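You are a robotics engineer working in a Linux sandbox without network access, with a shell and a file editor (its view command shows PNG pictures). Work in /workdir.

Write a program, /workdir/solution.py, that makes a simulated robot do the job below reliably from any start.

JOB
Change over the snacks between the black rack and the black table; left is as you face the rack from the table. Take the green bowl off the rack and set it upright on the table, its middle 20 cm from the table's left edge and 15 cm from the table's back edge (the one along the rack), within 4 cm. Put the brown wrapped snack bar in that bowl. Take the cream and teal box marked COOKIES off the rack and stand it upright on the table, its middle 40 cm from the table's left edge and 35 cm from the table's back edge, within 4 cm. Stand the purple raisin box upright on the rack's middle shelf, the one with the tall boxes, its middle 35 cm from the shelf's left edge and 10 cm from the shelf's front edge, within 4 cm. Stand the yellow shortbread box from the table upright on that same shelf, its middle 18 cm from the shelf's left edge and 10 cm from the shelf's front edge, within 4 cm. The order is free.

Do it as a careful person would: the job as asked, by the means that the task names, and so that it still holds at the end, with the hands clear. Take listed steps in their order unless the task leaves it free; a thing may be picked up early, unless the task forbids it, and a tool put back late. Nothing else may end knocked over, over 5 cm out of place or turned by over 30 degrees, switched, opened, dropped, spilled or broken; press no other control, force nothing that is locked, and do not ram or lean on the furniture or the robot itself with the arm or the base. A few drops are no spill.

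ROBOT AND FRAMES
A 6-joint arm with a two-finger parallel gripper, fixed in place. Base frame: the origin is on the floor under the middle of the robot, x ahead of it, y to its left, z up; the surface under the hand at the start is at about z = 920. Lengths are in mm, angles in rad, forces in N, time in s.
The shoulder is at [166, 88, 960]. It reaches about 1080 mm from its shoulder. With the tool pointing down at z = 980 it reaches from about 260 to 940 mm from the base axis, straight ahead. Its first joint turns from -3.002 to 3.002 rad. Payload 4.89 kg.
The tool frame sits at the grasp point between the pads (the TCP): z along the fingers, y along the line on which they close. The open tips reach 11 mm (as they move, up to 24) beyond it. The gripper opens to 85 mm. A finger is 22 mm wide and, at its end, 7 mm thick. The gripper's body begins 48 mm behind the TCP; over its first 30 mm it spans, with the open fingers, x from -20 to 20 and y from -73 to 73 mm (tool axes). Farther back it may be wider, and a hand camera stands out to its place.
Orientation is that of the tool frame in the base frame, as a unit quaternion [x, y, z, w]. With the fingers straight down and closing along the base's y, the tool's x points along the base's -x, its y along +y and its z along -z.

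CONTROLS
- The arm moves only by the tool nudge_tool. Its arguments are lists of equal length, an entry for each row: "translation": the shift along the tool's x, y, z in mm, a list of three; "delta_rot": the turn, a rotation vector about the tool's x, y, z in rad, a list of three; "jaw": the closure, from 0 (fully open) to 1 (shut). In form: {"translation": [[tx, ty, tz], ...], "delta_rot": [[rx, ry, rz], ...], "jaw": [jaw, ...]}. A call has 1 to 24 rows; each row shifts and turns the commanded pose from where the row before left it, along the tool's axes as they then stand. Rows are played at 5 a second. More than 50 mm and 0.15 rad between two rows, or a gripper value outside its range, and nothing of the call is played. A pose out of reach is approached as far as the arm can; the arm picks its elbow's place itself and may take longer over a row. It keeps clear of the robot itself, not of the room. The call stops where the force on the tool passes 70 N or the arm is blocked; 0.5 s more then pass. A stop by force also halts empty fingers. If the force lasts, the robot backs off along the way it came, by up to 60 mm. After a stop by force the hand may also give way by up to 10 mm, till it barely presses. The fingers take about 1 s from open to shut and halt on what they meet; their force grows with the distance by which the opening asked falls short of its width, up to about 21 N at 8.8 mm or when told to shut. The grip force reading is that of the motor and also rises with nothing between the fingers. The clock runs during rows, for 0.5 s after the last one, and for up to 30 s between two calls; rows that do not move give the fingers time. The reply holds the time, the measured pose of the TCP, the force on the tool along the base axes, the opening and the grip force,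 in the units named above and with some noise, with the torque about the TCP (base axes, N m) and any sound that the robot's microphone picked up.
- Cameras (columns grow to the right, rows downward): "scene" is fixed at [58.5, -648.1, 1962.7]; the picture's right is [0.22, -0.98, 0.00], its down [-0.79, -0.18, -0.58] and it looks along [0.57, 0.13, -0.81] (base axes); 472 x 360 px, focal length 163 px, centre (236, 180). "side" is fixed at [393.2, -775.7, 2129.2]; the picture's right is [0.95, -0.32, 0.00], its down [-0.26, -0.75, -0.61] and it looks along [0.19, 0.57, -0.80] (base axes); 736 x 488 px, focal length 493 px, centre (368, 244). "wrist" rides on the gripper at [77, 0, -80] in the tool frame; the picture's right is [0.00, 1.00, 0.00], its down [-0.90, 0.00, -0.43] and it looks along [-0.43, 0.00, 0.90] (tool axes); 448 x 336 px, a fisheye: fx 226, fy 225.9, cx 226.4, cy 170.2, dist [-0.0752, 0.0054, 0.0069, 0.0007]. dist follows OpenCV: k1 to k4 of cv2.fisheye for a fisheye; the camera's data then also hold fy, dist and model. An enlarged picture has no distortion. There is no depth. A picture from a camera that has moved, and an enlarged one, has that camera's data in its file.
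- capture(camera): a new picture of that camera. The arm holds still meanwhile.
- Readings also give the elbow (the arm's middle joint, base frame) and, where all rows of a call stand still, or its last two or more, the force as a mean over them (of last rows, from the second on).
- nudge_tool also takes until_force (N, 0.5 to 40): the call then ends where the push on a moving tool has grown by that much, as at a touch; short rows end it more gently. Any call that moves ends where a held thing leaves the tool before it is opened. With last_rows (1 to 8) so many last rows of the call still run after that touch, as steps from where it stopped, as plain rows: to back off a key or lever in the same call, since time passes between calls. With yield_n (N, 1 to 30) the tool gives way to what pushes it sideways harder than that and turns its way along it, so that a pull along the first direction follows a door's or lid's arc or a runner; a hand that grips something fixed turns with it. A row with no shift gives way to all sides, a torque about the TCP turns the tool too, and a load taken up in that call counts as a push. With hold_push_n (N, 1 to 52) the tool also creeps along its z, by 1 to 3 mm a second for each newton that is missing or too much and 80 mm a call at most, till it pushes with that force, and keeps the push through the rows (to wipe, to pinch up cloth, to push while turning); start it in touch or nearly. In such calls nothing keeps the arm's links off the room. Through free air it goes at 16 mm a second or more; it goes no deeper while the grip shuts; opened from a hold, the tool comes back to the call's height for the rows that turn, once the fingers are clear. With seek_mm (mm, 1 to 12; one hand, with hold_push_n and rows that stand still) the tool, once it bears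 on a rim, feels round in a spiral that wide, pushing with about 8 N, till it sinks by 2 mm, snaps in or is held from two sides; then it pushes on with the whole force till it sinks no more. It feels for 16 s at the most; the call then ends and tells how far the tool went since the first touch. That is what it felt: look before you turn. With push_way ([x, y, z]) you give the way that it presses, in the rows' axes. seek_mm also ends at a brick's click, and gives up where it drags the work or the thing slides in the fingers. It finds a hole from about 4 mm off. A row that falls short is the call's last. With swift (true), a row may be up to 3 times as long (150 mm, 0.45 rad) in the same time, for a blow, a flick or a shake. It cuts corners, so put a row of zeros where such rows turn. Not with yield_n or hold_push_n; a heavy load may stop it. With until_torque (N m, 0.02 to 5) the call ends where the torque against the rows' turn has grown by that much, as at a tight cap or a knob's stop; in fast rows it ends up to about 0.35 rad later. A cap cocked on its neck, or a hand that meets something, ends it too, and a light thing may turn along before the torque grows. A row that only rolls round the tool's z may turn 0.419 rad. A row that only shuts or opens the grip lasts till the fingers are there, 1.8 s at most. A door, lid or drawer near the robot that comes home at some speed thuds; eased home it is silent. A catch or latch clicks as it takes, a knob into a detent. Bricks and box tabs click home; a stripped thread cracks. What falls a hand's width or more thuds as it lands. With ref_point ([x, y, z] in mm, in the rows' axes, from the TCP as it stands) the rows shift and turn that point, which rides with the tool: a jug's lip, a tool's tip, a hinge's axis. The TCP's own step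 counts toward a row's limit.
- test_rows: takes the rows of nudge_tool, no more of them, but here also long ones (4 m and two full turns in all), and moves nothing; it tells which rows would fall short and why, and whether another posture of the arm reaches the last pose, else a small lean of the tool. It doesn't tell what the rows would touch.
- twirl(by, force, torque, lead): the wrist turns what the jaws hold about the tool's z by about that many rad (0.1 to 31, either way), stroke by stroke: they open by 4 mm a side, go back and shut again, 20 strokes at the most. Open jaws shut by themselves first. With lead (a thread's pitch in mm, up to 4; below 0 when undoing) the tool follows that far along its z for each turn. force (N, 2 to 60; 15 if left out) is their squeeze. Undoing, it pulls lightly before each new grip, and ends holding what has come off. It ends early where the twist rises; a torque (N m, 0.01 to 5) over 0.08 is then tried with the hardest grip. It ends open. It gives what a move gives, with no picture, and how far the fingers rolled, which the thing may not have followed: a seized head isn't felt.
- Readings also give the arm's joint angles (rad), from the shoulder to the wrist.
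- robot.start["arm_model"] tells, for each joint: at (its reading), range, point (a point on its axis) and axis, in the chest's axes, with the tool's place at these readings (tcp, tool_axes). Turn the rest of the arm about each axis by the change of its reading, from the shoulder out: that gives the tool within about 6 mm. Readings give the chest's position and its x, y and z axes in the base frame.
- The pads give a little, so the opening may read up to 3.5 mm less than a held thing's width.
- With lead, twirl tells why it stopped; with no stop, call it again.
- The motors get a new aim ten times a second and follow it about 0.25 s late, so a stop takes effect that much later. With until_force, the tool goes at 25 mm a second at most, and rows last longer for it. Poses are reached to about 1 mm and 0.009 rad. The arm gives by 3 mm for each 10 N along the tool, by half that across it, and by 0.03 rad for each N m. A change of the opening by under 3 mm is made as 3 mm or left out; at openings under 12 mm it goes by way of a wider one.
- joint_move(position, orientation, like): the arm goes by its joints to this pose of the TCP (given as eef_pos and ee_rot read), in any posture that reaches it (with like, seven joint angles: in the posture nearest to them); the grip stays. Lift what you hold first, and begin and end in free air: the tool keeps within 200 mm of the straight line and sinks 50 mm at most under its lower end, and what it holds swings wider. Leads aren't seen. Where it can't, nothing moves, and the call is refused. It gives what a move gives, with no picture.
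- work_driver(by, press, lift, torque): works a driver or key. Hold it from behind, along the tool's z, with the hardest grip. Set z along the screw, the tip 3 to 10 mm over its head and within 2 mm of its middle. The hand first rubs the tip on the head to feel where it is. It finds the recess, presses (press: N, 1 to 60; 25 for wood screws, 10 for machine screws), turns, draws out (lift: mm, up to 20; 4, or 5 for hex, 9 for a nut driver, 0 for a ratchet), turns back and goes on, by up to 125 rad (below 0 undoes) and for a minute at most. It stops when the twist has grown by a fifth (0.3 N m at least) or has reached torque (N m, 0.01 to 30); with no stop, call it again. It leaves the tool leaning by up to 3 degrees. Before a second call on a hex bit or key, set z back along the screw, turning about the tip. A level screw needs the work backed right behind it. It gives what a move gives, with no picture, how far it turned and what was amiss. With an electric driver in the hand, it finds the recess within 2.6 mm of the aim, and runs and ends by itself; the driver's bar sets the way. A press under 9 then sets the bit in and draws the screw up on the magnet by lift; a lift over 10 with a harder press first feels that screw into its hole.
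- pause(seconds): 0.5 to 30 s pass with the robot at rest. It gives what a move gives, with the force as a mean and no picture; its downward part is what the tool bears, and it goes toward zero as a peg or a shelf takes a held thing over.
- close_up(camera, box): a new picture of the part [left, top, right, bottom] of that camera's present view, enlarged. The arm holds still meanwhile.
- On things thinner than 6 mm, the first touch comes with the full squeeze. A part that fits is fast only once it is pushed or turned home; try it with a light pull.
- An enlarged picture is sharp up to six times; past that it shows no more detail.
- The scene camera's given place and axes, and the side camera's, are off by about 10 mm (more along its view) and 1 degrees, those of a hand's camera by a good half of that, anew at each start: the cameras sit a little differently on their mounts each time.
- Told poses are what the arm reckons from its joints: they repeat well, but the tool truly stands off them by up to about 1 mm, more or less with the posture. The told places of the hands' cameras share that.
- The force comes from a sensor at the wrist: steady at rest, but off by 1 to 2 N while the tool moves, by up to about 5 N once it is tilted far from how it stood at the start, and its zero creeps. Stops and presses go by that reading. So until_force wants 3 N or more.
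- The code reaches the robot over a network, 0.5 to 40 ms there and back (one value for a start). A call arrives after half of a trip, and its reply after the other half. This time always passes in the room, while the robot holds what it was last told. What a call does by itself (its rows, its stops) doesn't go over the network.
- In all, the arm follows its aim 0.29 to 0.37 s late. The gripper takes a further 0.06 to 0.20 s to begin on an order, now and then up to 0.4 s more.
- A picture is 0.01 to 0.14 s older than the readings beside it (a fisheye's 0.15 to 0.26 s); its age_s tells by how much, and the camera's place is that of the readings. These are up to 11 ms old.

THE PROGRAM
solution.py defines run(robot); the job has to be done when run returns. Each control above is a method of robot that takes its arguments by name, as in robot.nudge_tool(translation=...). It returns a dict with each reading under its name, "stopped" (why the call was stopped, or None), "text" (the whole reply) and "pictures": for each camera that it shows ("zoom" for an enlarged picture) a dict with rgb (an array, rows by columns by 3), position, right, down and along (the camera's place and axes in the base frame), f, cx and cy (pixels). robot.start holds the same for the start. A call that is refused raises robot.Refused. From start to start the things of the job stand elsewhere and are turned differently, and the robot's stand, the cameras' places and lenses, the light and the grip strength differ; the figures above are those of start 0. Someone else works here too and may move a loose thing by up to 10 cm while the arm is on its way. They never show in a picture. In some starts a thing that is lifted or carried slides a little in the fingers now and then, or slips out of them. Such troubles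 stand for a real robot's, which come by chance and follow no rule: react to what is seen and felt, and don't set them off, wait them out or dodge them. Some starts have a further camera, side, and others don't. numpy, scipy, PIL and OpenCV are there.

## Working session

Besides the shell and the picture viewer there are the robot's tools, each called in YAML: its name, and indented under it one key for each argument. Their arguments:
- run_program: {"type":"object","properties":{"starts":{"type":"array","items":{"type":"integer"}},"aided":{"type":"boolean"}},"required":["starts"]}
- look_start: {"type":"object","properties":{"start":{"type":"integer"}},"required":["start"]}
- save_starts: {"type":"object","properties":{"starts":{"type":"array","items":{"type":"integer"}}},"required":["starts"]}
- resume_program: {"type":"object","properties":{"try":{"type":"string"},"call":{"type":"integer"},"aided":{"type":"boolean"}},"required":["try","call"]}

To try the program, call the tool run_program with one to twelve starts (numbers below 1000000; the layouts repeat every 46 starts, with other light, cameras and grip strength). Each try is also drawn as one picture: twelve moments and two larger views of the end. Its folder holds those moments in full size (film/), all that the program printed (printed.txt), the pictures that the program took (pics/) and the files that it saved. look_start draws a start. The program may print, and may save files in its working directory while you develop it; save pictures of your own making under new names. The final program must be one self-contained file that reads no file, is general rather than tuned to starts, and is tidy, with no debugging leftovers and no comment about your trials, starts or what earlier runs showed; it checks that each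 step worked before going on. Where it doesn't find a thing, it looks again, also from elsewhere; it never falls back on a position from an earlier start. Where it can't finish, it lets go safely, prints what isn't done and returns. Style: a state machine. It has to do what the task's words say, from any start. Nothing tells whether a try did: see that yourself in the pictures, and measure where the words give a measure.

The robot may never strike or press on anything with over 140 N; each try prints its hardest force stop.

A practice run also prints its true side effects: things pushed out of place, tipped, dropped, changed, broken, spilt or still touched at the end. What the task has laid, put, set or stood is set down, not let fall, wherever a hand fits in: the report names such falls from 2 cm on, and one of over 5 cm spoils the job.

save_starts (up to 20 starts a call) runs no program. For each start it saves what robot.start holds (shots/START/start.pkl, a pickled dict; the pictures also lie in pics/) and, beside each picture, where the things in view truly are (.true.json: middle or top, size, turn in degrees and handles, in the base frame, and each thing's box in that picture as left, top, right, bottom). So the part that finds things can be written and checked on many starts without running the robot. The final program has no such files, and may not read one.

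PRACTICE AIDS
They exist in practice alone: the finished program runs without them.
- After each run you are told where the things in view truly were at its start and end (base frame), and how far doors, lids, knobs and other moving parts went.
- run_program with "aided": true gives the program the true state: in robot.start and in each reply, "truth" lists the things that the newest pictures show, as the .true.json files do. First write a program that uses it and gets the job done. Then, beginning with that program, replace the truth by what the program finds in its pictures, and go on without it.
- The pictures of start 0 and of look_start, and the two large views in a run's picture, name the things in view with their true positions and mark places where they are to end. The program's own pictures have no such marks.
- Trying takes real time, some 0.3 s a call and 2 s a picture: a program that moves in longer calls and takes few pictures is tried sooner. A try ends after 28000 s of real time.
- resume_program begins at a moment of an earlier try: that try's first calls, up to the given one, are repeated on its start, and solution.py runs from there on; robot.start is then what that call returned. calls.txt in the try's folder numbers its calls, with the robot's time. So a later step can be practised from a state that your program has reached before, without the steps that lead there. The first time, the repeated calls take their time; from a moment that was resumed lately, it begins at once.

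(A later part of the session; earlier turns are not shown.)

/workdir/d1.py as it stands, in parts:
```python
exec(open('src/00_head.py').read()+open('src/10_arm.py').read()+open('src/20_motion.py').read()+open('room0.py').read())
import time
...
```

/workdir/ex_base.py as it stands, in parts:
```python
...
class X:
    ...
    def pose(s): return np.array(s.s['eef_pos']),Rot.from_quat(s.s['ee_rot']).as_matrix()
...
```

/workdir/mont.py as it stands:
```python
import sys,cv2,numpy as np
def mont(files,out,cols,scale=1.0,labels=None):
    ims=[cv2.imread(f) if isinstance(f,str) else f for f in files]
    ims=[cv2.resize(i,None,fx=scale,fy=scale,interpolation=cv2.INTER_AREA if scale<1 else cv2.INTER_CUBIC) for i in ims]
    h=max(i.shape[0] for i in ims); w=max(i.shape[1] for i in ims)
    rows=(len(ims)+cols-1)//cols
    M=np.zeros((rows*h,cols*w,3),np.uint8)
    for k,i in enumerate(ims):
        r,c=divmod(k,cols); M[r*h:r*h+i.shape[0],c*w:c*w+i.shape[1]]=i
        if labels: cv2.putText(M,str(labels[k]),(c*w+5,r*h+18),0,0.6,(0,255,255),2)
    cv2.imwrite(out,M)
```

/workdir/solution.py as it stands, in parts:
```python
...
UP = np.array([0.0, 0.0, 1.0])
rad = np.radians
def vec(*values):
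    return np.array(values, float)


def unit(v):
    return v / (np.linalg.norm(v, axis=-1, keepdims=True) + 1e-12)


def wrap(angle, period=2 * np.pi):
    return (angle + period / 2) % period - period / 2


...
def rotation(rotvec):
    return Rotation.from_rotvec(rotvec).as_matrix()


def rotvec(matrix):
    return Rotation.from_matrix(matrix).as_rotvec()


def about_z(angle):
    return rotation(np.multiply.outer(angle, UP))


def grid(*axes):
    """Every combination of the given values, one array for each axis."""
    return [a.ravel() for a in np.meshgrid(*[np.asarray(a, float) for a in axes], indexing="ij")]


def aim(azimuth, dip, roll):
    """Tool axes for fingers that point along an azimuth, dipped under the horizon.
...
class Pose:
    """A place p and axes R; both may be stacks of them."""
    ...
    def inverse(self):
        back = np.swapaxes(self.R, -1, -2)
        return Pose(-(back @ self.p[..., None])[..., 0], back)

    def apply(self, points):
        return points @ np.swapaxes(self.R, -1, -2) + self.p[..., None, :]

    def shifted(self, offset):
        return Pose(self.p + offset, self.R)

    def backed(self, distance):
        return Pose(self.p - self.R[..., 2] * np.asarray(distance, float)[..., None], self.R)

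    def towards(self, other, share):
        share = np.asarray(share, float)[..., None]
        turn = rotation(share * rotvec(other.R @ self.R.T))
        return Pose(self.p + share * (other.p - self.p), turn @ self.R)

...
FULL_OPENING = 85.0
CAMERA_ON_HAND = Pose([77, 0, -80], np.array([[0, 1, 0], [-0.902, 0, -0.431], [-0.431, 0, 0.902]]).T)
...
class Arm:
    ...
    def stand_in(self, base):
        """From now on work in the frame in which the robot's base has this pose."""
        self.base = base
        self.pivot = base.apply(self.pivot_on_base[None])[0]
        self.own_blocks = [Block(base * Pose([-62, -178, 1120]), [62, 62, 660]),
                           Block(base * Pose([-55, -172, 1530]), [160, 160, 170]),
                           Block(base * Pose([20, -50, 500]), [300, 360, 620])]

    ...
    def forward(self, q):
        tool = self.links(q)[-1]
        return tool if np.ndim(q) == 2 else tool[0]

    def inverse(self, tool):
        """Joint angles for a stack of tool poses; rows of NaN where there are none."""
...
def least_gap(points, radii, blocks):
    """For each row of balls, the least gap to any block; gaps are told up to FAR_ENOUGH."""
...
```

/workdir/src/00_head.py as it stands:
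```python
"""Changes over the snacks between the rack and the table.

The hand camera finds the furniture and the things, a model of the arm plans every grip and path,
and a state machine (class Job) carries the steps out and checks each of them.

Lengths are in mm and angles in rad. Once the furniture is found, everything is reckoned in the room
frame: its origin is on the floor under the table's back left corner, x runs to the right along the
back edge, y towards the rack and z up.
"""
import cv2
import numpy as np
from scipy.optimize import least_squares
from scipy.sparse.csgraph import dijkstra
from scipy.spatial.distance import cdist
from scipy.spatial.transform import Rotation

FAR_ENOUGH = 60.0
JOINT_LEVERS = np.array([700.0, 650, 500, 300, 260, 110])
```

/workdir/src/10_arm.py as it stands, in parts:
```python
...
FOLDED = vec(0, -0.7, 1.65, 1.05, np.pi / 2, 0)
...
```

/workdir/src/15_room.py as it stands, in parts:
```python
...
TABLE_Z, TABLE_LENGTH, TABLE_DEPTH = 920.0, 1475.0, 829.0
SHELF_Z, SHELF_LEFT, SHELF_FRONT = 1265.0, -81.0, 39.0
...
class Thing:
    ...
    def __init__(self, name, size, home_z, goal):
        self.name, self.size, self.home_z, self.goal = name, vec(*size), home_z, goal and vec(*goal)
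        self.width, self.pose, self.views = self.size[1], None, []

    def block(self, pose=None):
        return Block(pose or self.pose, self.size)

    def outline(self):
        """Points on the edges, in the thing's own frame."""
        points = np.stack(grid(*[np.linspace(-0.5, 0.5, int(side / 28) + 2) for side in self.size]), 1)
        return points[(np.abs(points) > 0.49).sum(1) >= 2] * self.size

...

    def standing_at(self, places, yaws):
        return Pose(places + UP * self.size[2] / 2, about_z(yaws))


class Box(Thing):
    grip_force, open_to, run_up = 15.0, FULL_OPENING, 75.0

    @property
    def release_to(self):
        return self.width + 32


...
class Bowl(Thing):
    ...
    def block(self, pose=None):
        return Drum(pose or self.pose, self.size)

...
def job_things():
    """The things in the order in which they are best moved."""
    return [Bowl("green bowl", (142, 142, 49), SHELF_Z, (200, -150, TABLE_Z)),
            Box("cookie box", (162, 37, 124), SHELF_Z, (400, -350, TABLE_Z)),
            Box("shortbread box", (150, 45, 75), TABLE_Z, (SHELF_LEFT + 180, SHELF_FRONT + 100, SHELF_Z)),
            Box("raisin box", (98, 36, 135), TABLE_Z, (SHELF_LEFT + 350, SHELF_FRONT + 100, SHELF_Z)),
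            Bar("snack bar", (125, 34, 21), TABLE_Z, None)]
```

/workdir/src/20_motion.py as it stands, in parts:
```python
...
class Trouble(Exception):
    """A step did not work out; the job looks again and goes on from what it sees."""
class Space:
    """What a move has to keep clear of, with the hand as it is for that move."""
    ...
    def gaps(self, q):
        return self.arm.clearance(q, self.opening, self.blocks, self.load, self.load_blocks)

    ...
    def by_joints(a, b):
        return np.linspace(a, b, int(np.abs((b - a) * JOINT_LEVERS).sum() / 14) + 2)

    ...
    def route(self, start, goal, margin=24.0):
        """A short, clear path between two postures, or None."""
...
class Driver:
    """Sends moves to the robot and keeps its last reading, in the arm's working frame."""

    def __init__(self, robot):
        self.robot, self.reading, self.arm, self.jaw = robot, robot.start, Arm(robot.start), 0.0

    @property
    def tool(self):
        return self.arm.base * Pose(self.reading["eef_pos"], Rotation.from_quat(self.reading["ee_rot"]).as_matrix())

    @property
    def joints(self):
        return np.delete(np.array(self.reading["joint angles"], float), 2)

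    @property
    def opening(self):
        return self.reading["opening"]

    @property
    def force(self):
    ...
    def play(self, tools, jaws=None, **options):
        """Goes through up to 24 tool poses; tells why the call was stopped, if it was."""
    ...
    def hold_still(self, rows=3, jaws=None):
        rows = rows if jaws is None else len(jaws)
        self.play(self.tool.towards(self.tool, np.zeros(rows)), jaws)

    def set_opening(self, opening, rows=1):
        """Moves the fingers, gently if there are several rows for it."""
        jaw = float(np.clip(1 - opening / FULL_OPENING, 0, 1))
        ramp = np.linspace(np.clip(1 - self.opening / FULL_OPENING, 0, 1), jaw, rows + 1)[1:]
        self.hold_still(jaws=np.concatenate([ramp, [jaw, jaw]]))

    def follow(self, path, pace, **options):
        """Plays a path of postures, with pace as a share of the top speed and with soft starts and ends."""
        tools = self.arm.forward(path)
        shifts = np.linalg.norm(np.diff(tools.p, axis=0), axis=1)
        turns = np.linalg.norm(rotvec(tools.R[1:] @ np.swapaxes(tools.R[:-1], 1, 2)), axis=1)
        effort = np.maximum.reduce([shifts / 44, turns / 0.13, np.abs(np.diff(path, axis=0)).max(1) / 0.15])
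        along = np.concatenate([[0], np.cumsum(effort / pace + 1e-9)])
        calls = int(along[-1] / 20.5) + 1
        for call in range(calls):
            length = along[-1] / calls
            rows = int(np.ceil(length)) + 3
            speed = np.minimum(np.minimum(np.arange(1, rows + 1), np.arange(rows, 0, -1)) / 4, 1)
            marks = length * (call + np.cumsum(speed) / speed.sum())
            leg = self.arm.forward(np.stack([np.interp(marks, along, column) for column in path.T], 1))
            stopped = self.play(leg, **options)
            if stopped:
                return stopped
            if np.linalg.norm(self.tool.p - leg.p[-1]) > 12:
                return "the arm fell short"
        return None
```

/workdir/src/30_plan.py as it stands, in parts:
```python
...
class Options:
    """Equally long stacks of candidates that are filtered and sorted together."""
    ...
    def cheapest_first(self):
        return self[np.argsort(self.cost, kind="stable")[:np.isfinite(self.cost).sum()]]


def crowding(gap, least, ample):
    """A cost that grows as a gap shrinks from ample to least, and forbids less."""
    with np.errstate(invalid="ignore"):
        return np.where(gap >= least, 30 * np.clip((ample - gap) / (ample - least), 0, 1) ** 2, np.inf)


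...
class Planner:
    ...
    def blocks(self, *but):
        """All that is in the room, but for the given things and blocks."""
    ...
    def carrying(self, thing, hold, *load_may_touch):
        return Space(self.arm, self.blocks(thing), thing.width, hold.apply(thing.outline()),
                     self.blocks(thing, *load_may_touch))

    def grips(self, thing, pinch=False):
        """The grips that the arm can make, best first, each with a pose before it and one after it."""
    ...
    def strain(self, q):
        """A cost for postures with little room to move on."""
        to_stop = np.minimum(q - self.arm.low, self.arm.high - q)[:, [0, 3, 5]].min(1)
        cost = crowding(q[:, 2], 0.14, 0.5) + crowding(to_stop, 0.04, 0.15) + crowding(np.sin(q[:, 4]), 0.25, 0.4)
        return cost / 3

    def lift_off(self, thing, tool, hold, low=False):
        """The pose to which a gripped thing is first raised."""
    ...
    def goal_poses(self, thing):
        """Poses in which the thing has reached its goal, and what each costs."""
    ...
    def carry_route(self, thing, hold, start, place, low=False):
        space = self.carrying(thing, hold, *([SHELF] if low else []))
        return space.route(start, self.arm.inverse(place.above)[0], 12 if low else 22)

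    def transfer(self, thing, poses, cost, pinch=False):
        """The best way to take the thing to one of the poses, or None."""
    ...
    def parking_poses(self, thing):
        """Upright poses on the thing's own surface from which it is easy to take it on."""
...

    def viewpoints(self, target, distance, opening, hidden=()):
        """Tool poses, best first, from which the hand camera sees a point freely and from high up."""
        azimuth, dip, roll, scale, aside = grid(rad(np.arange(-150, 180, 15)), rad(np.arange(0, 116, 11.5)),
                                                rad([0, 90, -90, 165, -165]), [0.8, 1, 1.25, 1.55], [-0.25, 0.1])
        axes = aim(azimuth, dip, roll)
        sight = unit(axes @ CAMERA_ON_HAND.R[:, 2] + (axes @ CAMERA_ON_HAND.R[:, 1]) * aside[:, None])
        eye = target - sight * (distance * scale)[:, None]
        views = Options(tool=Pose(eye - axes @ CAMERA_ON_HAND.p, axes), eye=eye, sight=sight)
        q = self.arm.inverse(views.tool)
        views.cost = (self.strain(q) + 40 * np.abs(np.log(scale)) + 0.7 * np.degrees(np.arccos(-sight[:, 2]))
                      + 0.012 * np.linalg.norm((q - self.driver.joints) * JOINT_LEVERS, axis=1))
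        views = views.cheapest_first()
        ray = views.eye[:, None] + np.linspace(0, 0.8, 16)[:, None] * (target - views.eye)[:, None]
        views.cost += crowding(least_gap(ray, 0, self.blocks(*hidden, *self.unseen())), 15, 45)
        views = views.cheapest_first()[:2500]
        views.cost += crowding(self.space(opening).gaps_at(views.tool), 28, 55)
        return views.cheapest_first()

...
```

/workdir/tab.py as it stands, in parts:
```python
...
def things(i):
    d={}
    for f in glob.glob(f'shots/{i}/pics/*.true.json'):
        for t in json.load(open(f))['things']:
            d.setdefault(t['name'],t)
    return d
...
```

```bash
cd /workdir; python - <<'E'
s=open('src/20_motion.py').read()
a=s.index("    def follow(")
s=s[:a]+'''    def squeeze(self, width, force):
        """Shuts the fingers on a thing step by step, so that it is held without being crushed."""
        self.set_opening(width + 3, rows=int((self.opening - width) / 9) + 1)
        asked, rise = width + 3, 0.0
        while asked > max(width - 13, 0) and self.grip < force and self.grip + rise < 1.45 * force:
            asked, before = asked - 3.2, self.grip
            self.hold_still(jaws=[min(1 - asked / FULL_OPENING, 1)] * 3)
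            rise = self.grip - before

    def line(self, tool, step, **options):
        """Goes straight to a tool pose, by about step mm a row."""
        start = self.tool
        rows = int(max(np.linalg.norm(tool.p - start.p), 250 * np.linalg.norm(rotvec(tool.R @ start.R.T))) / step) + 1
        for part in np.array_split(np.arange(1, rows + 1), (rows + 23) // 24):
            stopped = self.play(start.towards(tool, part / rows), **options)
            if stopped:
                return stopped
        return None

    def follow(self, path, pace):
        """Plays a path of postures with soft starts and ends; pace is a share of the top speed."""
        tools = self.arm.forward(path)
        shifts = np.linalg.norm(np.diff(tools.p, axis=0), axis=1)
        turns = np.linalg.norm(rotvec(tools.R[1:] @ np.swapaxes(tools.R[:-1], 1, 2)), axis=1)
        effort = np.maximum.reduce([shifts / 44, turns / 0.13, np.abs(np.diff(path, axis=0)).max(1) / 0.15])
        along = np.concatenate([[0], np.cumsum(effort / np.broadcast_to(pace, len(path))[1:] + 1e-9)])
        calls = int(along[-1] / 20.5) + 1
        for call in range(calls):
            length = along[-1] / calls
            rows = int(np.ceil(length)) + 3
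            speed = np.minimum(np.minimum(np.arange(1, rows + 1), np.arange(rows, 0, -1)) / 4, 1)
            marks = length * (call + np.cumsum(speed) / speed.sum())
            leg = self.arm.forward(np.stack([np.interp(marks, along, column) for column in path.T], 1))
            stopped = self.play(leg)
            if stopped:
                return stopped
            if np.linalg.norm(self.tool.p - leg.p[-1]) > 12:
                return "the arm fell short"
        return None
'''
s=s.replace('''    @property
    def force(self):''','''    @property
    def grip(self):
        return self.reading["grasp_force"]

    @property
    def force(self):''')
open('src/20_motion.py','w').write(s)
E
cat > src/50_job.py <<'E'


# ----------------------------------------------------------------------------
# The job
# ----------------------------------------------------------------------------
class Job:
    """A state machine: each state is a method that returns the next one."""
    GOAL_TOLERANCE = 27.0
    TRIES_EACH = 7

    def __init__(self, robot):
        self.robot, self.things, self.driver = robot, job_things(), Driver(robot)
        self.arm, self.planner, self.eyes = self.driver.arm, Planner(self.driver, self.things), Eyes(self.driver)
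        self.bowl = self.things[0]
        self.tries, self.parked, self.troubles = Counter(), Counter(), 0
        self.thing = self.plan = self.hold = self.place = None

    def run(self):
        state = self.find_room
        while state is not None:
            try:
                state = state()
            except (Trouble, self.robot.Refused) as trouble:
                print(f"{state.__name__}: {trouble}")
                self.troubles += 1
                state = self.recover if self.troubles < 25 else self.give_up

    # States ------------------------------------------------------------------
    def find_room(self):
        """Draws the arm in, turns it to the table and finds the furniture."""
        self.driver.set_opening(FULL_OPENING)
        q = self.driver.joints
        self.fold_to(q[0], 0.0, 0.0)
        self.eyes.snap()
        for turn, lean, roll in ((0.0, 0.35, 0.0), (0.3, 0.2, 1.2)):
            target = self.eyes.guess_room().inverse().apply(vec(400, -200, TABLE_Z)[None])[0] - self.arm.pivot
            self.fold_to(np.arctan2(target[1], target[0]) - 0.3 + turn, lean, roll)
            self.eyes.snap()
        self.arm.stand_in(self.eyes.guess_room())
        return self.survey

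    def survey(self):
        """Looks over the table and the shelf, and fixes the furniture's place from these pictures."""
        for target, distance in (((250, -480, TABLE_Z), 520), ((380, -200, TABLE_Z), 520), ((330, 150, SHELF_Z), 480),
                                 ((450, 150, SHELF_Z + 50), 420)):
            self.look_at(vec(*target), distance, least_gap=45)
        self.arm.stand_in(self.eyes.fit_room())
        for thing in self.things:
            thing.pose = self.eyes.search(thing, self.eyes.views, self.things)
        return self.choose

    def choose(self):
        """Picks the next thing to move and plans how."""
        waiting = [thing for thing in self.things if not self.is_done(thing) and self.tries[thing] < self.TRIES_EACH]
        for make_room in (False, True):
            for thing in waiting:
                if isinstance(thing, Bar) and self.bowl in waiting and not make_room:
                    continue
                if not make_room:
                    self.locate(thing)
                if thing.pose is None or self.is_done(thing):
                    continue
                self.thing, self.plan = thing, self.plan_for(thing, make_room)
                if self.plan is not None:
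                    self.tries[thing] += 1
                    return self.approach
        return self.inspect

    def approach(self):
        """Takes the open hand to just before the thing, and looks whether it is still there."""
        thing, grip = self.thing, self.plan.grip
        self.driver.set_opening(thing.open_to)
        self.travel(self.plan.path, self.planner.space(thing.open_to))
        before = thing.pose
        thing.pose = self.eyes.follow_up(thing, [self.eyes.snap()], self.things)
        if thing.pose is None or thing.strayed(before) > 14:
            print(f"The {thing.name} is not where it was.")
            return self.choose
        grip.tool = grip.tool.shifted(thing.pose.apply(before.inverse().apply(grip.tool.p[None]))[0] - grip.tool.p)
        return self.take

    def take(self):
        """Closes in and grips."""
        thing, grip = self.thing, self.plan.grip
        self.driver.line(grip.tool.shifted(-grip.way_in * thing.run_up), 8)
        if self.driver.line(grip.tool, 5, until_force=6):
            raise Trouble(f"the hand met something on its way to the {thing.name}")
        self.driver.squeeze(thing.width, thing.grip_force)
        if not self.is_holding(thing):
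            raise Trouble(f"the fingers did not close on the {thing.name}")
        self.hold = grip.hold
        self.hold = self.eyes.in_hand(thing, self.hold, self.things)
        return self.lift

    def lift(self):
        thing = self.thing
        raised = self.planner.lift_off(thing, self.driver.tool, self.hold, self.plan.low)
        if raised is None:
            raise Trouble(f"there is no room to lift the {thing.name}")
        self.check(self.driver.line(raised, 6))
        return self.carry

    def carry(self):
        """Takes the held thing to just over its place."""
        thing, plan = self.thing, self.plan
        self.hold = self.eyes.in_hand(thing, self.hold, self.things)
        places = self.planner.places(thing, self.hold, plan.poses, plan.pose_cost, self.driver.joints, plan.low)
        for i in (0, 3, 12, 40):
            path = self.planner.carry_route(thing, self.hold, self.driver.joints, places[i], plan.low) \
                if i < len(places) else None
            if path is not None:
                self.place = places[i]
                self.travel(path, self.planner.carrying(thing, self.hold), 0.7)
                return self.set_down
        raise Trouble(f"there is no way to carry the {thing.name}")

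    def set_down(self):
        """Lowers the thing until it stands."""
        thing, place = self.thing, self.place
        self.hold = self.eyes.in_hand(thing, self.hold, self.things)
        stopped = self.driver.line(place.tool.shifted(UP * 12), 5, until_force=4)
        stopped = stopped or self.driver.line(place.tool.shifted(-UP * 14), 1.6, until_force=4)
        if not self.is_holding(thing):
            raise Trouble(f"the {thing.name} has left the fingers")
        if not stopped:
            raise Trouble(f"the {thing.name} did not touch down")
        return self.release

    def release(self):
        thing, place = self.thing, self.place
        self.driver.set_opening(thing.release_to, rows=4)
        thing.pose, self.hold = self.driver.tool * self.hold, None
        self.driver.line(self.driver.tool.shifted(place.after.p - place.tool.p), 10)
        self.driver.set_opening(FULL_OPENING)
        self.locate(thing)
        return self.choose

    def recover(self):
        """Goes on with a thing that is still in the hand; else draws the hand back and looks anew."""
        if self.hold is not None and self.is_holding(self.thing):
            self.tries[self.thing] += 1
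            if self.tries[self.thing] < self.TRIES_EACH:
                return self.carry
            return self.give_up
        self.hold = None
        if self.thing is not None:
            self.driver.set_opening(self.thing.open_to, rows=3)
            self.driver.line(self.driver.tool.backed(50), 8, until_force=10)
            self.driver.set_opening(FULL_OPENING)
        return self.choose

    def inspect(self):
        """Looks over the result; what is not right yet is taken up again."""
        return self.finish

    def give_up(self):
        return self.finish

    def finish(self):
        undone = [thing.name for thing in self.things if not self.is_done(thing)]
        print("Not done: " + ", ".join(undone) if undone else "All done.")

    # Helpers -----------------------------------------------------------------
    def is_done(self, thing):
        if thing.pose is None:
            return False
        if isinstance(thing, Bar):
            offset = thing.pose.p - self.bowl.pose.p if self.is_done(self.bowl) else vec(999, 0, 0)
            return np.hypot(*offset[:2]) < 40 and 0 < offset[2] < 45
        offset = thing.pose.p - UP * thing.size[2] / 2 - thing.goal
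        return thing.upright and np.hypot(*offset[:2]) < self.GOAL_TOLERANCE and abs(offset[2]) < 15

    def is_holding(self, thing):
        return self.driver.grip > 3 and max(thing.width - 9, 1.5) < self.driver.opening < thing.width + 7

    def check(self, stopped):
        if stopped:
            raise Trouble(stopped)
        if self.hold is not None and not self.is_holding(self.thing):
            raise Trouble(f"the {self.thing.name} has left the fingers")

    def plan_for(self, thing, make_room):
        """A transfer to the goal; failing that, one to a place from which the thing is easier to take."""
        plan = None if make_room else self.planner.transfer(thing, *self.planner.goal_poses(thing))
        awkward = isinstance(thing, Box) and thing.on_shelf
        if plan is None and (make_room or awkward) and self.parked[thing] < 3:
            parking = self.planner.parking_poses(thing)
            plan = self.planner.transfer(thing, *parking)
            if plan is None and awkward and thing.upright:
                plan = self.planner.transfer(thing, *parking, pinch=True)
            self.parked[thing] += plan is not None
        return plan

    def travel(self, path, space, pace=1.0):
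        self.check(self.driver.follow(path, pace * np.interp(space.gaps(path), [10, 50], [0.35, 0.95])))

    def fold_to(self, turn, lean, roll):
        """Moves among the drawn-in postures, which need no knowledge of the room."""
        space, q = Space(self.arm, [], FULL_OPENING), self.driver.joints
        goals = FOLDED + np.outer(np.arange(0, 1.5, 0.05), [1, 0, 0, 0, 0, 0]) + [turn, 0, 0, lean, 0, roll]
        goal = goals[np.argmax(space.gaps(goals) > 20)]
        self.travel(space.by_joints(q, goal), space)

    def look_at(self, target, distance, hidden=(), least_gap=28):
        """Takes a picture of a point from the best viewpoint that differs from those of the last pictures."""
        space = self.planner.space(self.driver.opening)
        views = self.planner.viewpoints(target, distance, space, hidden, least_gap, self.eyes.views[-2:])
        for i in (0, 10, 50):
            path = space.route(self.driver.joints, views.q[i], max(least_gap - 5, 24)) if i < len(views) else None
            if path is not None:
                self.travel(path, space)
                break
        return self.eyes.snap(target)

    def locate(self, thing):
        """Looks at a thing where it was last seen and, failing that, looks for it."""
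        if thing.pose is not None:
            views = [self.look_at(thing.pose.p, 300, [thing]) for _ in range(2)]
            thing.pose = self.eyes.follow_up(thing, views, self.things)


def run(robot):
    Job(robot).run()
E
python - <<'E'
s=open('/workdir/src/30_plan.py').read()
a=s.index("    def viewpoints(")
s=s[:a]+'''    def viewpoints(self, target, distance, space, hidden, least, taken):
        """Postures, best first, from which the hand camera sees a point freely and unlike in the views taken."""
        azimuth, dip, roll, scale, aside = grid(rad(np.arange(-150, 180, 15)), rad(np.arange(0, 116, 11.5)),
                                                rad([0, 80, -80, 165, -165]), [0.8, 1, 1.25, 1.55], [-0.3, -0.1])
        axes = aim(azimuth, dip, roll)
        sight = unit(axes @ CAMERA_ON_HAND.R[:, 2] + (axes @ CAMERA_ON_HAND.R[:, 1]) * aside[:, None])
        eye = target - sight * (distance * scale)[:, None]
        q = self.arm.inverse(Pose(eye - axes @ CAMERA_ON_HAND.p, axes))
        cost = (self.strain(q) + 50 * np.abs(np.log(scale)) + 0.7 * np.degrees(np.arccos(-sight[:, 2]))
                + 0.015 * np.linalg.norm((q - self.driver.joints) * JOINT_LEVERS, axis=1))
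        for view in taken:
            camera = self.arm.base * view.camera
            cost += 40 * np.clip(1 - np.linalg.norm(eye - camera.p, axis=1) / (0.45 * distance), 0, 1)
            cost += 12 * np.clip(axes[..., 1] @ camera.R[:, 0], 0, 1)
        views = Options(q=q, eye=eye, cost=cost).cheapest_first()
        ray = views.eye[:, None] + np.linspace(0, 0.8, 16)[:, None] * (target - views.eye)[:, None]
        unseen = [thing for thing in self.things if thing.pose is None]
        views.cost += crowding(least_gap(ray, 0, self.blocks(*hidden, *unseen)), 15, 50)
        views = views.cheapest_first()[:2500]
        views.cost += crowding(space.gaps(views.q), least, FAR_ENOUGH) / 2
        return views.cheapest_first()
'''
open('/workdir/src/30_plan.py','w').write(s)
s=open('/workdir/src/15_room.py').read()
s=s.replace('''    def standing_at(''','''    def strayed(self, before):
        """How far the thing's outline now lies from where it lay in an earlier pose."""
        return np.abs(self.block(before).distance(self.pose.apply(self.outline()))).max()

    def standing_at(''')
s=s.replace('''    def outline(self):
        ring =''','''    def strayed(self, before):
        return np.linalg.norm(self.pose.p - before.p)

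    def outline(self):
        ring =''')
s=s.replace("grip_force, open_to, run_up = 15.0","grip_force, open_to, run_up = 14.0")
s=s.replace("self.width, self.pose, self.views = self.size[1], None, []","self.width, self.pose = self.size[1], None")
open('/workdir/src/15_room.py','w').write(s)
s=open('/workdir/src/00_head.py').read()
s=s.replace("import cv2","from collections import Counter\n\nimport cv2")
open('/workdir/src/00_head.py','w').write(s)
E
cat > dev_truth_eyes.py <<'E'

import pickle
np.set_printoptions(suppress=True,precision=2,linewidth=200)
TN={'green bowl':'bowl'}
class DV:
    pass
class Eyes:
    def __init__(s,driver):
        s.d=driver; s.r=driver.robot; s.views=[]; s.log=[]; s.tr={}
        T=[t for t in s.r.start['truth'] if t['name']=='black table'][0]
        s.base=(Pose(vec(*T['top'][:2],0),about_z(rad(T['yaw'])))*Pose([-737.2,414.5,0])).inverse(); s.upd(s.r.start['truth'])
        s.log.append(dict(start=s.r.start,base=(s.base.p,s.base.R)))
    def upd(s,truth):
        for t in truth:
            if 'centre' in t and not(t['name']=='bowl' and t['centre'][2]>1580): s.tr[t['name']]=t
    def snap(s,target=None,tag=None):
        import inspect
        r=s.r.capture(camera='wrist'); p=r['pictures']['wrist']; s.upd(r['truth'])
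        v=DV(); v.camera=Pose(p['position'],np.stack([p['right'],p['down'],p['along']],1)); s.views.append(v)
        J=JOB[0]
        s.log.append(dict(pic=p,truth=r['truth'],alltruth=dict(s.tr),reading={k:x for k,x in s.d.reading.items() if k not in('pictures','truth','text')},state=J.state_name,thing=J.thing and J.thing.name,target=target,hold=J.hold and (J.hold.p,J.hold.R),
             caller=[f.function for f in inspect.stack()[1:4]],poses={t.name:t.pose and (t.pose.p,t.pose.R) for t in J.things}))
        return v
    def guess_room(s): return s.base
    fit_room=guess_room
    def true(s,thing):
        t=s.tr.get(TN.get(thing.name,thing.name))
        if t is None: return None
        R=about_z(rad(t['yaw']))
        if t['tilt']>25: print('   !! truth tilted',t); R=R@rotation([rad(t['tilt']),0,0])
        return s.base*Pose(t['centre'],R)
    def search(s,thing,views,things): return s.true(thing)
    def follow_up(s,thing,views,things):
        for o in things:
            if o is not thing and o.pose is not None and s.true(o) is not None and np.linalg.norm(s.true(o).p-o.pose.p)>8: print('   !! other moved',o.name,o.pose.p,s.true(o).p); o.pose=s.true(o)
        p=s.true(thing)
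        if np.linalg.norm(p.p-thing.pose.p)>6: print('   moved',thing.name,thing.pose.p,'->',p.p,'dyaw %.0f'%np.degrees(wrap(p.yaw-thing.pose.yaw,np.pi)))
        if abs(wrap(p.yaw-thing.pose.yaw))>np.pi/2: p=p*Pose([0,0,0],about_z(np.pi))
        return p
    def in_hand(s,thing,hold,things):
        s.snap(); t=s.tr[TN.get(thing.name,thing.name)]; p=s.d.tool.inverse().apply(s.base.apply(np.array([t['centre']])))[0]
        e=s.d.tool*hold
        print('   hand',thing.name,'rel',p.round(),'exp',hold.p.round(),'tilt',t['tilt'],'exp %.0f'%np.degrees(e.tilt),'foot',t['foot_top_z'][0],'op',s.d.opening,'gf',s.d.grip)
        return Pose(p,hold.R)
JOB=[]
E
cat > dev_tail.py <<'E'

def run(robot):
    import time,traceback
    j=Job(robot); JOB.append(j); t0=time.time()
    def wrapst(name):
        f=getattr(j,name)
        def g():
            j.state_name=name; n=f()
            if name=='choose' and j.plan is not None and n.__name__=='approach':
                z=j.plan.grip.tool.R[:,2]; print(f'[{j.driver.reading["t"]:.0f}] {j.thing.name} az{np.degrees(np.arctan2(z[1],z[0])):.0f} dip{np.degrees(np.arcsin(-z[2])):.0f} cam{j.plan.grip.tool.R[2,0]:.1f} cost{j.plan.grip.cost:.0f} low{j.plan.low} to {j.plan.place.pose.p.round()}')
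            return n
        g.__name__=name; setattr(j,name,g)
    for n in 'find_room survey choose approach take lift carry set_down release recover inspect give_up finish'.split(): wrapst(n)
    try: j.run()
    except Exception: traceback.print_exc()
    print('t',j.driver.reading['t'],'real %.0f'%(time.time()-t0),'pics',len(j.eyes.log))
    pickle.dump(j.eyes.log,open('log.pkl','wb'))
E
cat > mk_aided.sh <<'E'
cat src/00*.py src/1*.py src/2*.py src/3*.py dev_truth_eyes.py src/50_job.py dev_tail.py > solution.py; python -m py_compile solution.py
E
sh mk_aided.sh
```

```text
(no output)
```

run_program:
  starts: [0,1]
  aided: true

```text
start 0: the program ran to its end; ended at 468 s after 193 calls; force stops 0; side effects: none; picture: runs/010_start0/film.png
truly, at the start (base frame, mm): bowl middle [742.0, -39.0, 1290.0], turned 131.0 degrees; black table top [709.0, -729.0, 920.0], turned -45.0 degrees; cookie box middle [948.0, -120.0, 1327.0], turned 121.0 degrees; raisin box middle [422.0, -276.0, 987.0], turned -146.0 degrees; rack's box shelf top [977.0, 83.0, 1265.0], turned -45.0 degrees; shortbread box middle [680.0, -490.0, 957.0], turned -156.0 degrees; snack bar middle [716.0, -251.0, 931.0], turned 6.0 degrees; mug middle [790.0, -126.0, 1614.0], turned -98.0 degrees
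truly, at the end (base frame, mm): bowl middle [519.0, -162.0, 945.0], turned -123.0 degrees; black table top [709.0, -729.0, 920.0], turned -45.0 degrees; cookie box middle [516.0, -446.0, 982.0], turned 23.0 degrees; raisin box middle [769.0, -6.0, 1332.0], turned -135.0 degrees; rack's box shelf top [977.0, 83.0, 1265.0], turned -45.0 degrees; shortbread box middle [649.0, 114.0, 1302.0], turned -135.0 degrees; snack bar middle [509.0, -159.0, 958.0], turned -15.0 degrees; camera low-voltage lead middle [208.0, -227.0, 913.0]; camera power brick middle [184.0, -332.0, 935.0], turned -45.0 degrees
truly, parts that move: pastry box flap turns from 0 (shut) to 170 (open) degrees: -0 at the start, -0 to -0 on the way, -0 at the end; left table drawer slides from 0 (shut) to 330 (open) mm: 0 at the start, 0 to 0 on the way, 0 at the end
[54] green bowl az90 dip62 cam-0.0 cost0 lowFalse to [ 200. -150.  944.]
take: the fingers did not close on the green bowl
[104] green bowl az90 dip62 cam-0.0 cost0 lowFalse to [ 200. -150.  944.]
   hand green bowl rel [ 2. 51. 48.] exp [ 0. 49. 48.] tilt 1 exp 0 foot 1264.0 op 3.2 gf 16.9
   hand green bowl rel [ 2. 51. 48.] exp [ 2. 51. 48.] tilt 1 exp 0 foot 1296.0 op 3.2 gf 16.8
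   hand green bowl rel [ 2. 51. 48.] exp [ 2. 51. 48.] tilt 1 exp 0 foot 964.0 op 3.2 gf 16.9
[174] cookie box az-6 dip21 cam-0.9 cost30 lowFalse to [ 400. -350.  982.]
   hand cookie box rel [ 9. -2. 61.] exp [10.  0. 58.] tilt 0 exp 0 foot 1265.0 op 35.2 gf 18.3
   hand cookie box rel [10. -2. 61.] exp [ 9. -2. 61.] tilt 0 exp 0 foot 1288.0 op 35.2 gf 18.4
carry: the arm fell short
   hand cookie box rel [10. -2. 60.] exp [10. -2. 61.] tilt 3 exp 3 foot 1018.0 op 35.2 gf 18.3
   hand cookie box rel [10. -2. 61.] exp [10. -2. 60.] tilt 1 exp 0 foot 964.0 op 34.7 gf 17.4
[278] shortbread box az77 dip45 cam-0.7 cost11 lowFalse to [  99.  139. 1302.]
   hand shortbread box rel [18. -0. 20.] exp [18.  0. 18.] tilt 0 exp 0 foot 920.0 op 40.3 gf 18.6
   hand shortbread box rel [18.  0. 19.] exp [18. -0. 20.] tilt 0 exp 0 foot 964.0 op 40.0 gf 18.1
   hand shortbread box rel [18. -0. 20.] exp [18.  0. 19.] tilt 0 exp 0 foot 1288.0 op 40.0 gf 18.2
[353] raisin box az79 dip21 cam-0.9 cost2 lowFalse to [ 269.  139. 1332.]
   hand raisin box rel [36. -1. 34.] exp [38.  0. 35.] tilt 0 exp 1 foot 920.0 op 36.8 gf 14.8
   hand raisin box rel [37. -1. 35.] exp [36. -1. 34.] tilt 0 exp 0 foot 965.0 op 36.8 gf 14.1
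   hand raisin box rel [38. -1. 34.] exp [37. -1. 35.] tilt 1 exp 0 foot 1290.0 op 36.8 gf 14.5
[421] snack bar az51 dip90 cam-0.0 cost0 lowFalse to [ 192. -153.  964.]
   hand snack bar rel [-0. -0. 17.] exp [ 0.  0. 17.] tilt 0 exp 0 foot 920.0 op 33.6 gf 11.8
   hand snack bar rel [ 0. -0. 17.] exp [-0. -0. 17.] tilt 0 exp 0 foot 965.0 op 33.6 gf 11.9
   hand snack bar rel [ 0. -0. 18.] exp [ 0. -0. 17.] tilt 20 exp 20 foot 977.0 op 33.6 gf 11.8
All done.
t 467.7 real 343 pics 52

start 1: the program ran to its end; ended at 554 s after 238 calls; force stops 0; side effects: none; picture: runs/010_start1/film.png
truly, at the start (base frame, mm): bowl middle [769.0, -549.0, 1290.0], turned -2.0 degrees; black table top [86.0, -967.0, 920.0], turned -90.0 degrees; cookie box middle [696.0, -708.0, 1327.0], turned 31.0 degrees; raisin box middle [214.0, -473.0, 987.0], turned -57.0 degrees; rack's box shelf top [849.0, -583.0, 1265.0], turned -90.0 degrees; shortbread box middle [318.0, -779.0, 957.0], turned -4.0 degrees; snack bar middle [377.0, -660.0, 931.0], turned -56.0 degrees
truly, at the end (base frame, mm): bowl middle [352.0, -425.0, 945.0], turned 121.0 degrees; black table top [86.0, -967.0, 920.0], turned -90.0 degrees; cookie box middle [150.0, -629.0, 982.0], turned -170.0 degrees; raisin box middle [639.0, -499.0, 1332.0], turned -161.0 degrees; rack's box shelf top [849.0, -583.0, 1265.0], turned -90.0 degrees; shortbread box middle [640.0, -329.0, 1302.0], turned 0.0 degrees; snack bar middle [347.0, -416.0, 959.0], turned -60.0 degrees; camera low-voltage lead middle [87.0, -258.0, 913.0]; camera power brick middle [-5.0, -315.0, 935.0], turned -90.0 degrees
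truly, parts that move: pastry box flap turns from 0 (shut) to 170 (open) degrees: -0 at the start, -0 to -0 on the way, -0 at the end
: stopped in row 9: the held thing left the tool; the commanded pose is now the measured one
   moved green bowl [ 319.2  268.5 1290. ] -> [ 332.2  184.5 1290. ] dyaw 14
[91] green bowl az85 dip55 cam-0.0 cost10 lowFalse to [ 200. -150.  944.]
take: the fingers did not close on the green bowl
[131] green bowl az90 dip55 cam-0.0 cost10 lowFalse to [ 200. -150.  944.]
   hand green bowl rel [ 3. 46. 52.] exp [ 0. 49. 48.] tilt 2 exp 7 foot 1263.0 op 5.6 gf 3.3
   hand green bowl rel [ 3. 47. 52.] exp [ 3. 46. 52.] tilt 2 exp 7 foot 1295.0 op 5.6 gf 3.4
   hand green bowl rel [ 1. 51. 56.] exp [ 3. 47. 52.] tilt 2 exp 0 foot 961.0 op 2.8 gf 9.6
[212] cookie box az84 dip20 cam0.9 cost45 lowTrue to [ 300.  135. 1327.]
   hand cookie box rel [38. -0. 53.] exp [40.  0. 59.] tilt 0 exp 0 foot 1265.0 op 32.8 gf 20.5
   hand cookie box rel [38.  0. 53.] exp [38. -0. 53.] tilt 0 exp 0 foot 1274.0 op 32.8 gf 18.9
   hand cookie box rel [22.  1. 73.] exp [38.  0. 53.] tilt 0 exp 2 foot 1265.0 op 33.2 gf 19.7
[272] cookie box az69 dip40 cam-0.8 cost20 lowFalse to [ 400. -350.  982.]
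   hand cookie box rel [22.  0. 51.] exp [22. -0. 51.] tilt 0 exp 0 foot 1265.0 op 35.6 gf 18.1
   hand cookie box rel [22. -0. 52.] exp [22.  0. 51.] tilt 0 exp 0 foot 1281.0 op 35.6 gf 17.5
   hand cookie box rel [21. -1. 52.] exp [22. -0. 52.] tilt 0 exp 0 foot 967.0 op 35.6 gf 17.7
[342] shortbread box az86 dip45 cam-0.7 cost8 lowFalse to [  99.  139. 1302.]
   hand shortbread box rel [18.  0. 19.] exp [18.  0. 18.] tilt 0 exp 0 foot 920.0 op 40.0 gf 18.9
   hand shortbread box rel [18.  0. 20.] exp [18.  0. 19.] tilt 0 exp 0 foot 964.0 op 40.0 gf 19.0
   hand shortbread box rel [18. -0. 19.] exp [18.  0. 20.] tilt 0 exp 0 foot 1289.0 op 40.0 gf 18.8
[411] raisin box az-147 dip30 cam-0.9 cost4 lowFalse to [ 269.  139. 1332.]
   hand raisin box rel [32. -0. 40.] exp [32. -0. 40.] tilt 0 exp 0 foot 920.0 op 33.6 gf 17.8
   hand raisin box rel [32. -0. 40.] exp [32. -0. 40.] tilt 0 exp 0 foot 965.0 op 33.6 gf 17.2
   hand raisin box rel [33. -0. 40.] exp [32. -0. 40.] tilt 0 exp 0 foot 1288.0 op 33.6 gf 18.0
[504] snack bar az34 dip90 cam-0.0 cost0 lowFalse to [ 187. -153.  964.]
   hand snack bar rel [ 0. -0. 17.] exp [ 0.  0. 17.] tilt 0 exp 0 foot 920.0 op 33.6 gf 7.9
   hand snack bar rel [-0. -0. 19.] exp [ 0. -0. 17.] tilt 0 exp 0 foot 965.0 op 33.6 gf 8.0
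   hand snack bar rel [-0. -0. 18.] exp [-0. -0. 19.] tilt 20 exp 20 foot 978.0 op 33.6 gf 8.3
All done.
t 554.2 real 426 pics 64
```

```bash
cd /workdir; head -12 runs/010_start1/printed.txt; awk '{print $2}' runs/010_start0/calls.txt | tr '\n' ' ' | cut -c1-1200
```

```text
[57] green bowl az85 dip42 cam-0.0 cost28 lowFalse to [ 200. -150.  944.]
   hand green bowl rel [ 1. 50. 46.] exp [ 0. 49. 48.] tilt 20 exp 20 foot 1264.0 op 5.2 gf 15.2
   hand green bowl rel [ 1. 50. 46.] exp [ 1. 50. 46.] tilt 20 exp 20 foot 1296.0 op 5.2 gf 14.8
carry: stopped in row 9: the held thing left the tool; the commanded pose is now the measured one
   moved green bowl [ 319.2  268.5 1290. ] -> [ 332.2  184.5 1290. ] dyaw 14
[91] green bowl az85 dip55 cam-0.0 cost10 lowFalse to [ 200. -150.  944.]
take: the fingers did not close on the green bowl
[131] green bowl az90 dip55 cam-0.0 cost10 lowFalse to [ 200. -150.  944.]
   hand green bowl rel [ 3. 46. 52.] exp [ 0. 49. 48.] tilt 2 exp 7 foot 1263.0 op 5.6 gf 3.3
   hand green bowl rel [ 3. 47. 52.] exp [ 3. 46. 52.] tilt 2 exp 7 foot 1295.0 op 5.6 gf 3.4
   hand green bowl rel [ 1. 51. 56.] exp [ 3. 47. 52.] tilt 2 exp 0 foot 961.0 op 2.8 gf 9.6
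[212] cookie box az84 dip20 cam0.9 cost45 lowTrue to [ 300.  135. 1327.]
1.4 5.3 5.3 8.0 8.0 11.9 11.9 15.9 19.6 19.7 23.4 23.4 27.6 31.8 35.9 35.9 40.7 40.7 44.3 44.4 49.4 54.3 54.4 56.9 61.0 65.1 65.1 66.1 69.0 71.1 72.4 78.5 84.7 87.0 89.6 91.8 95.6 95.6 99.7 103.6 103.6 106.2 110.3 110.4 111.3 114.2 117.2 119.2 120.9 120.9 122.8 122.9 128.1 133.0 133.0 135.1 137.9 140.6 142.7 144.8 149.2 153.3 153.4 157.6 157.6 162.8 162.8 168.2 173.6 173.6 187.4 192.0 196.5 196.5 197.4 201.3 205.1 206.6 208.1 209.6 210.9 211.0 212.7 212.7 220.1 225.0 229.9 231.0 231.0 235.7 240.0 240.1 242.2 244.8 247.5 249.6 251.3 255.8 259.9 259.9 264.5 264.5 269.1 273.4 273.4 278.4 278.4 281.4 285.5 285.5 286.4 290.1 293.1 294.8 296.3 297.8 299.3 300.9 300.9 303.2 303.2 307.8 311.9 316.1 316.1 317.4 320.2 323.3 325.4 326.9 331.4 335.7 335.7 340.4 340.4 344.8 349.0 349.0 353.4 353.4 356.1 360.1 360.1 361.0 364.9 368.5 370.0 371.7 373.2 373.2 375.6 375.6 380.6 385.3 385.4 386.7 389.3 392.2 394.3 396.1 400.5 404.8 404.8 408.8 408.9 412.9 416.6 416.6 420.8 420.9 423.0 427.7 427.8 428.7 432.4 435.7 437.1 438.4 439.9 439.9 442.2 442.3 446.7 446.7 448.8 452.3 454.6 456.8 459.1 463.3 463.3 467.7 467.8 
```

View /workdir/runs/010_start1/film.png

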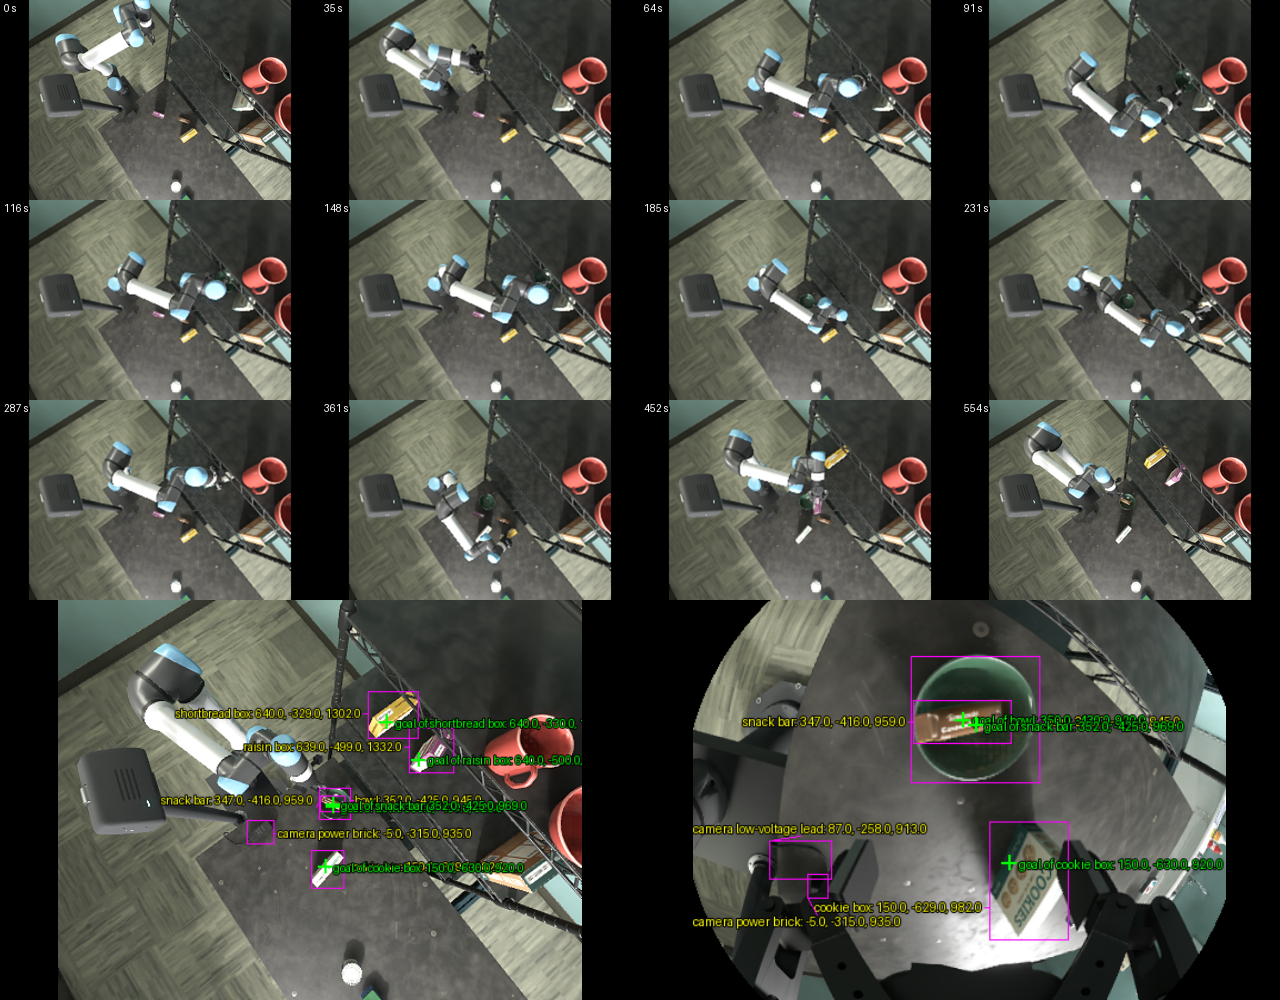

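```bash
cd /workdir; cat > sl.py <<'E'
import sys,pickle
from mont import *
L=pickle.load(open(f'runs/{sys.argv[1]}/log.pkl','rb'))
ids=[i for i in eval(sys.argv[2]) if 0<i<len(L)]
mont([L[i]['pic']['rgb'][...,::-1].copy() for i in ids],sys.argv[3] if len(sys.argv)>3 else 'v/a.png',int(sys.argv[5]) if len(sys.argv)>5 else 5,float(sys.argv[4]) if len(sys.argv)>4 else 0.72,[f"{i} {L[i]['state']}" for i in ids])
E
python sl.py 010_start0 'range(1,26)' v/a.png; python sl.py 010_start0 'range(26,52)' v/b.png
```

```text
(no output)
```

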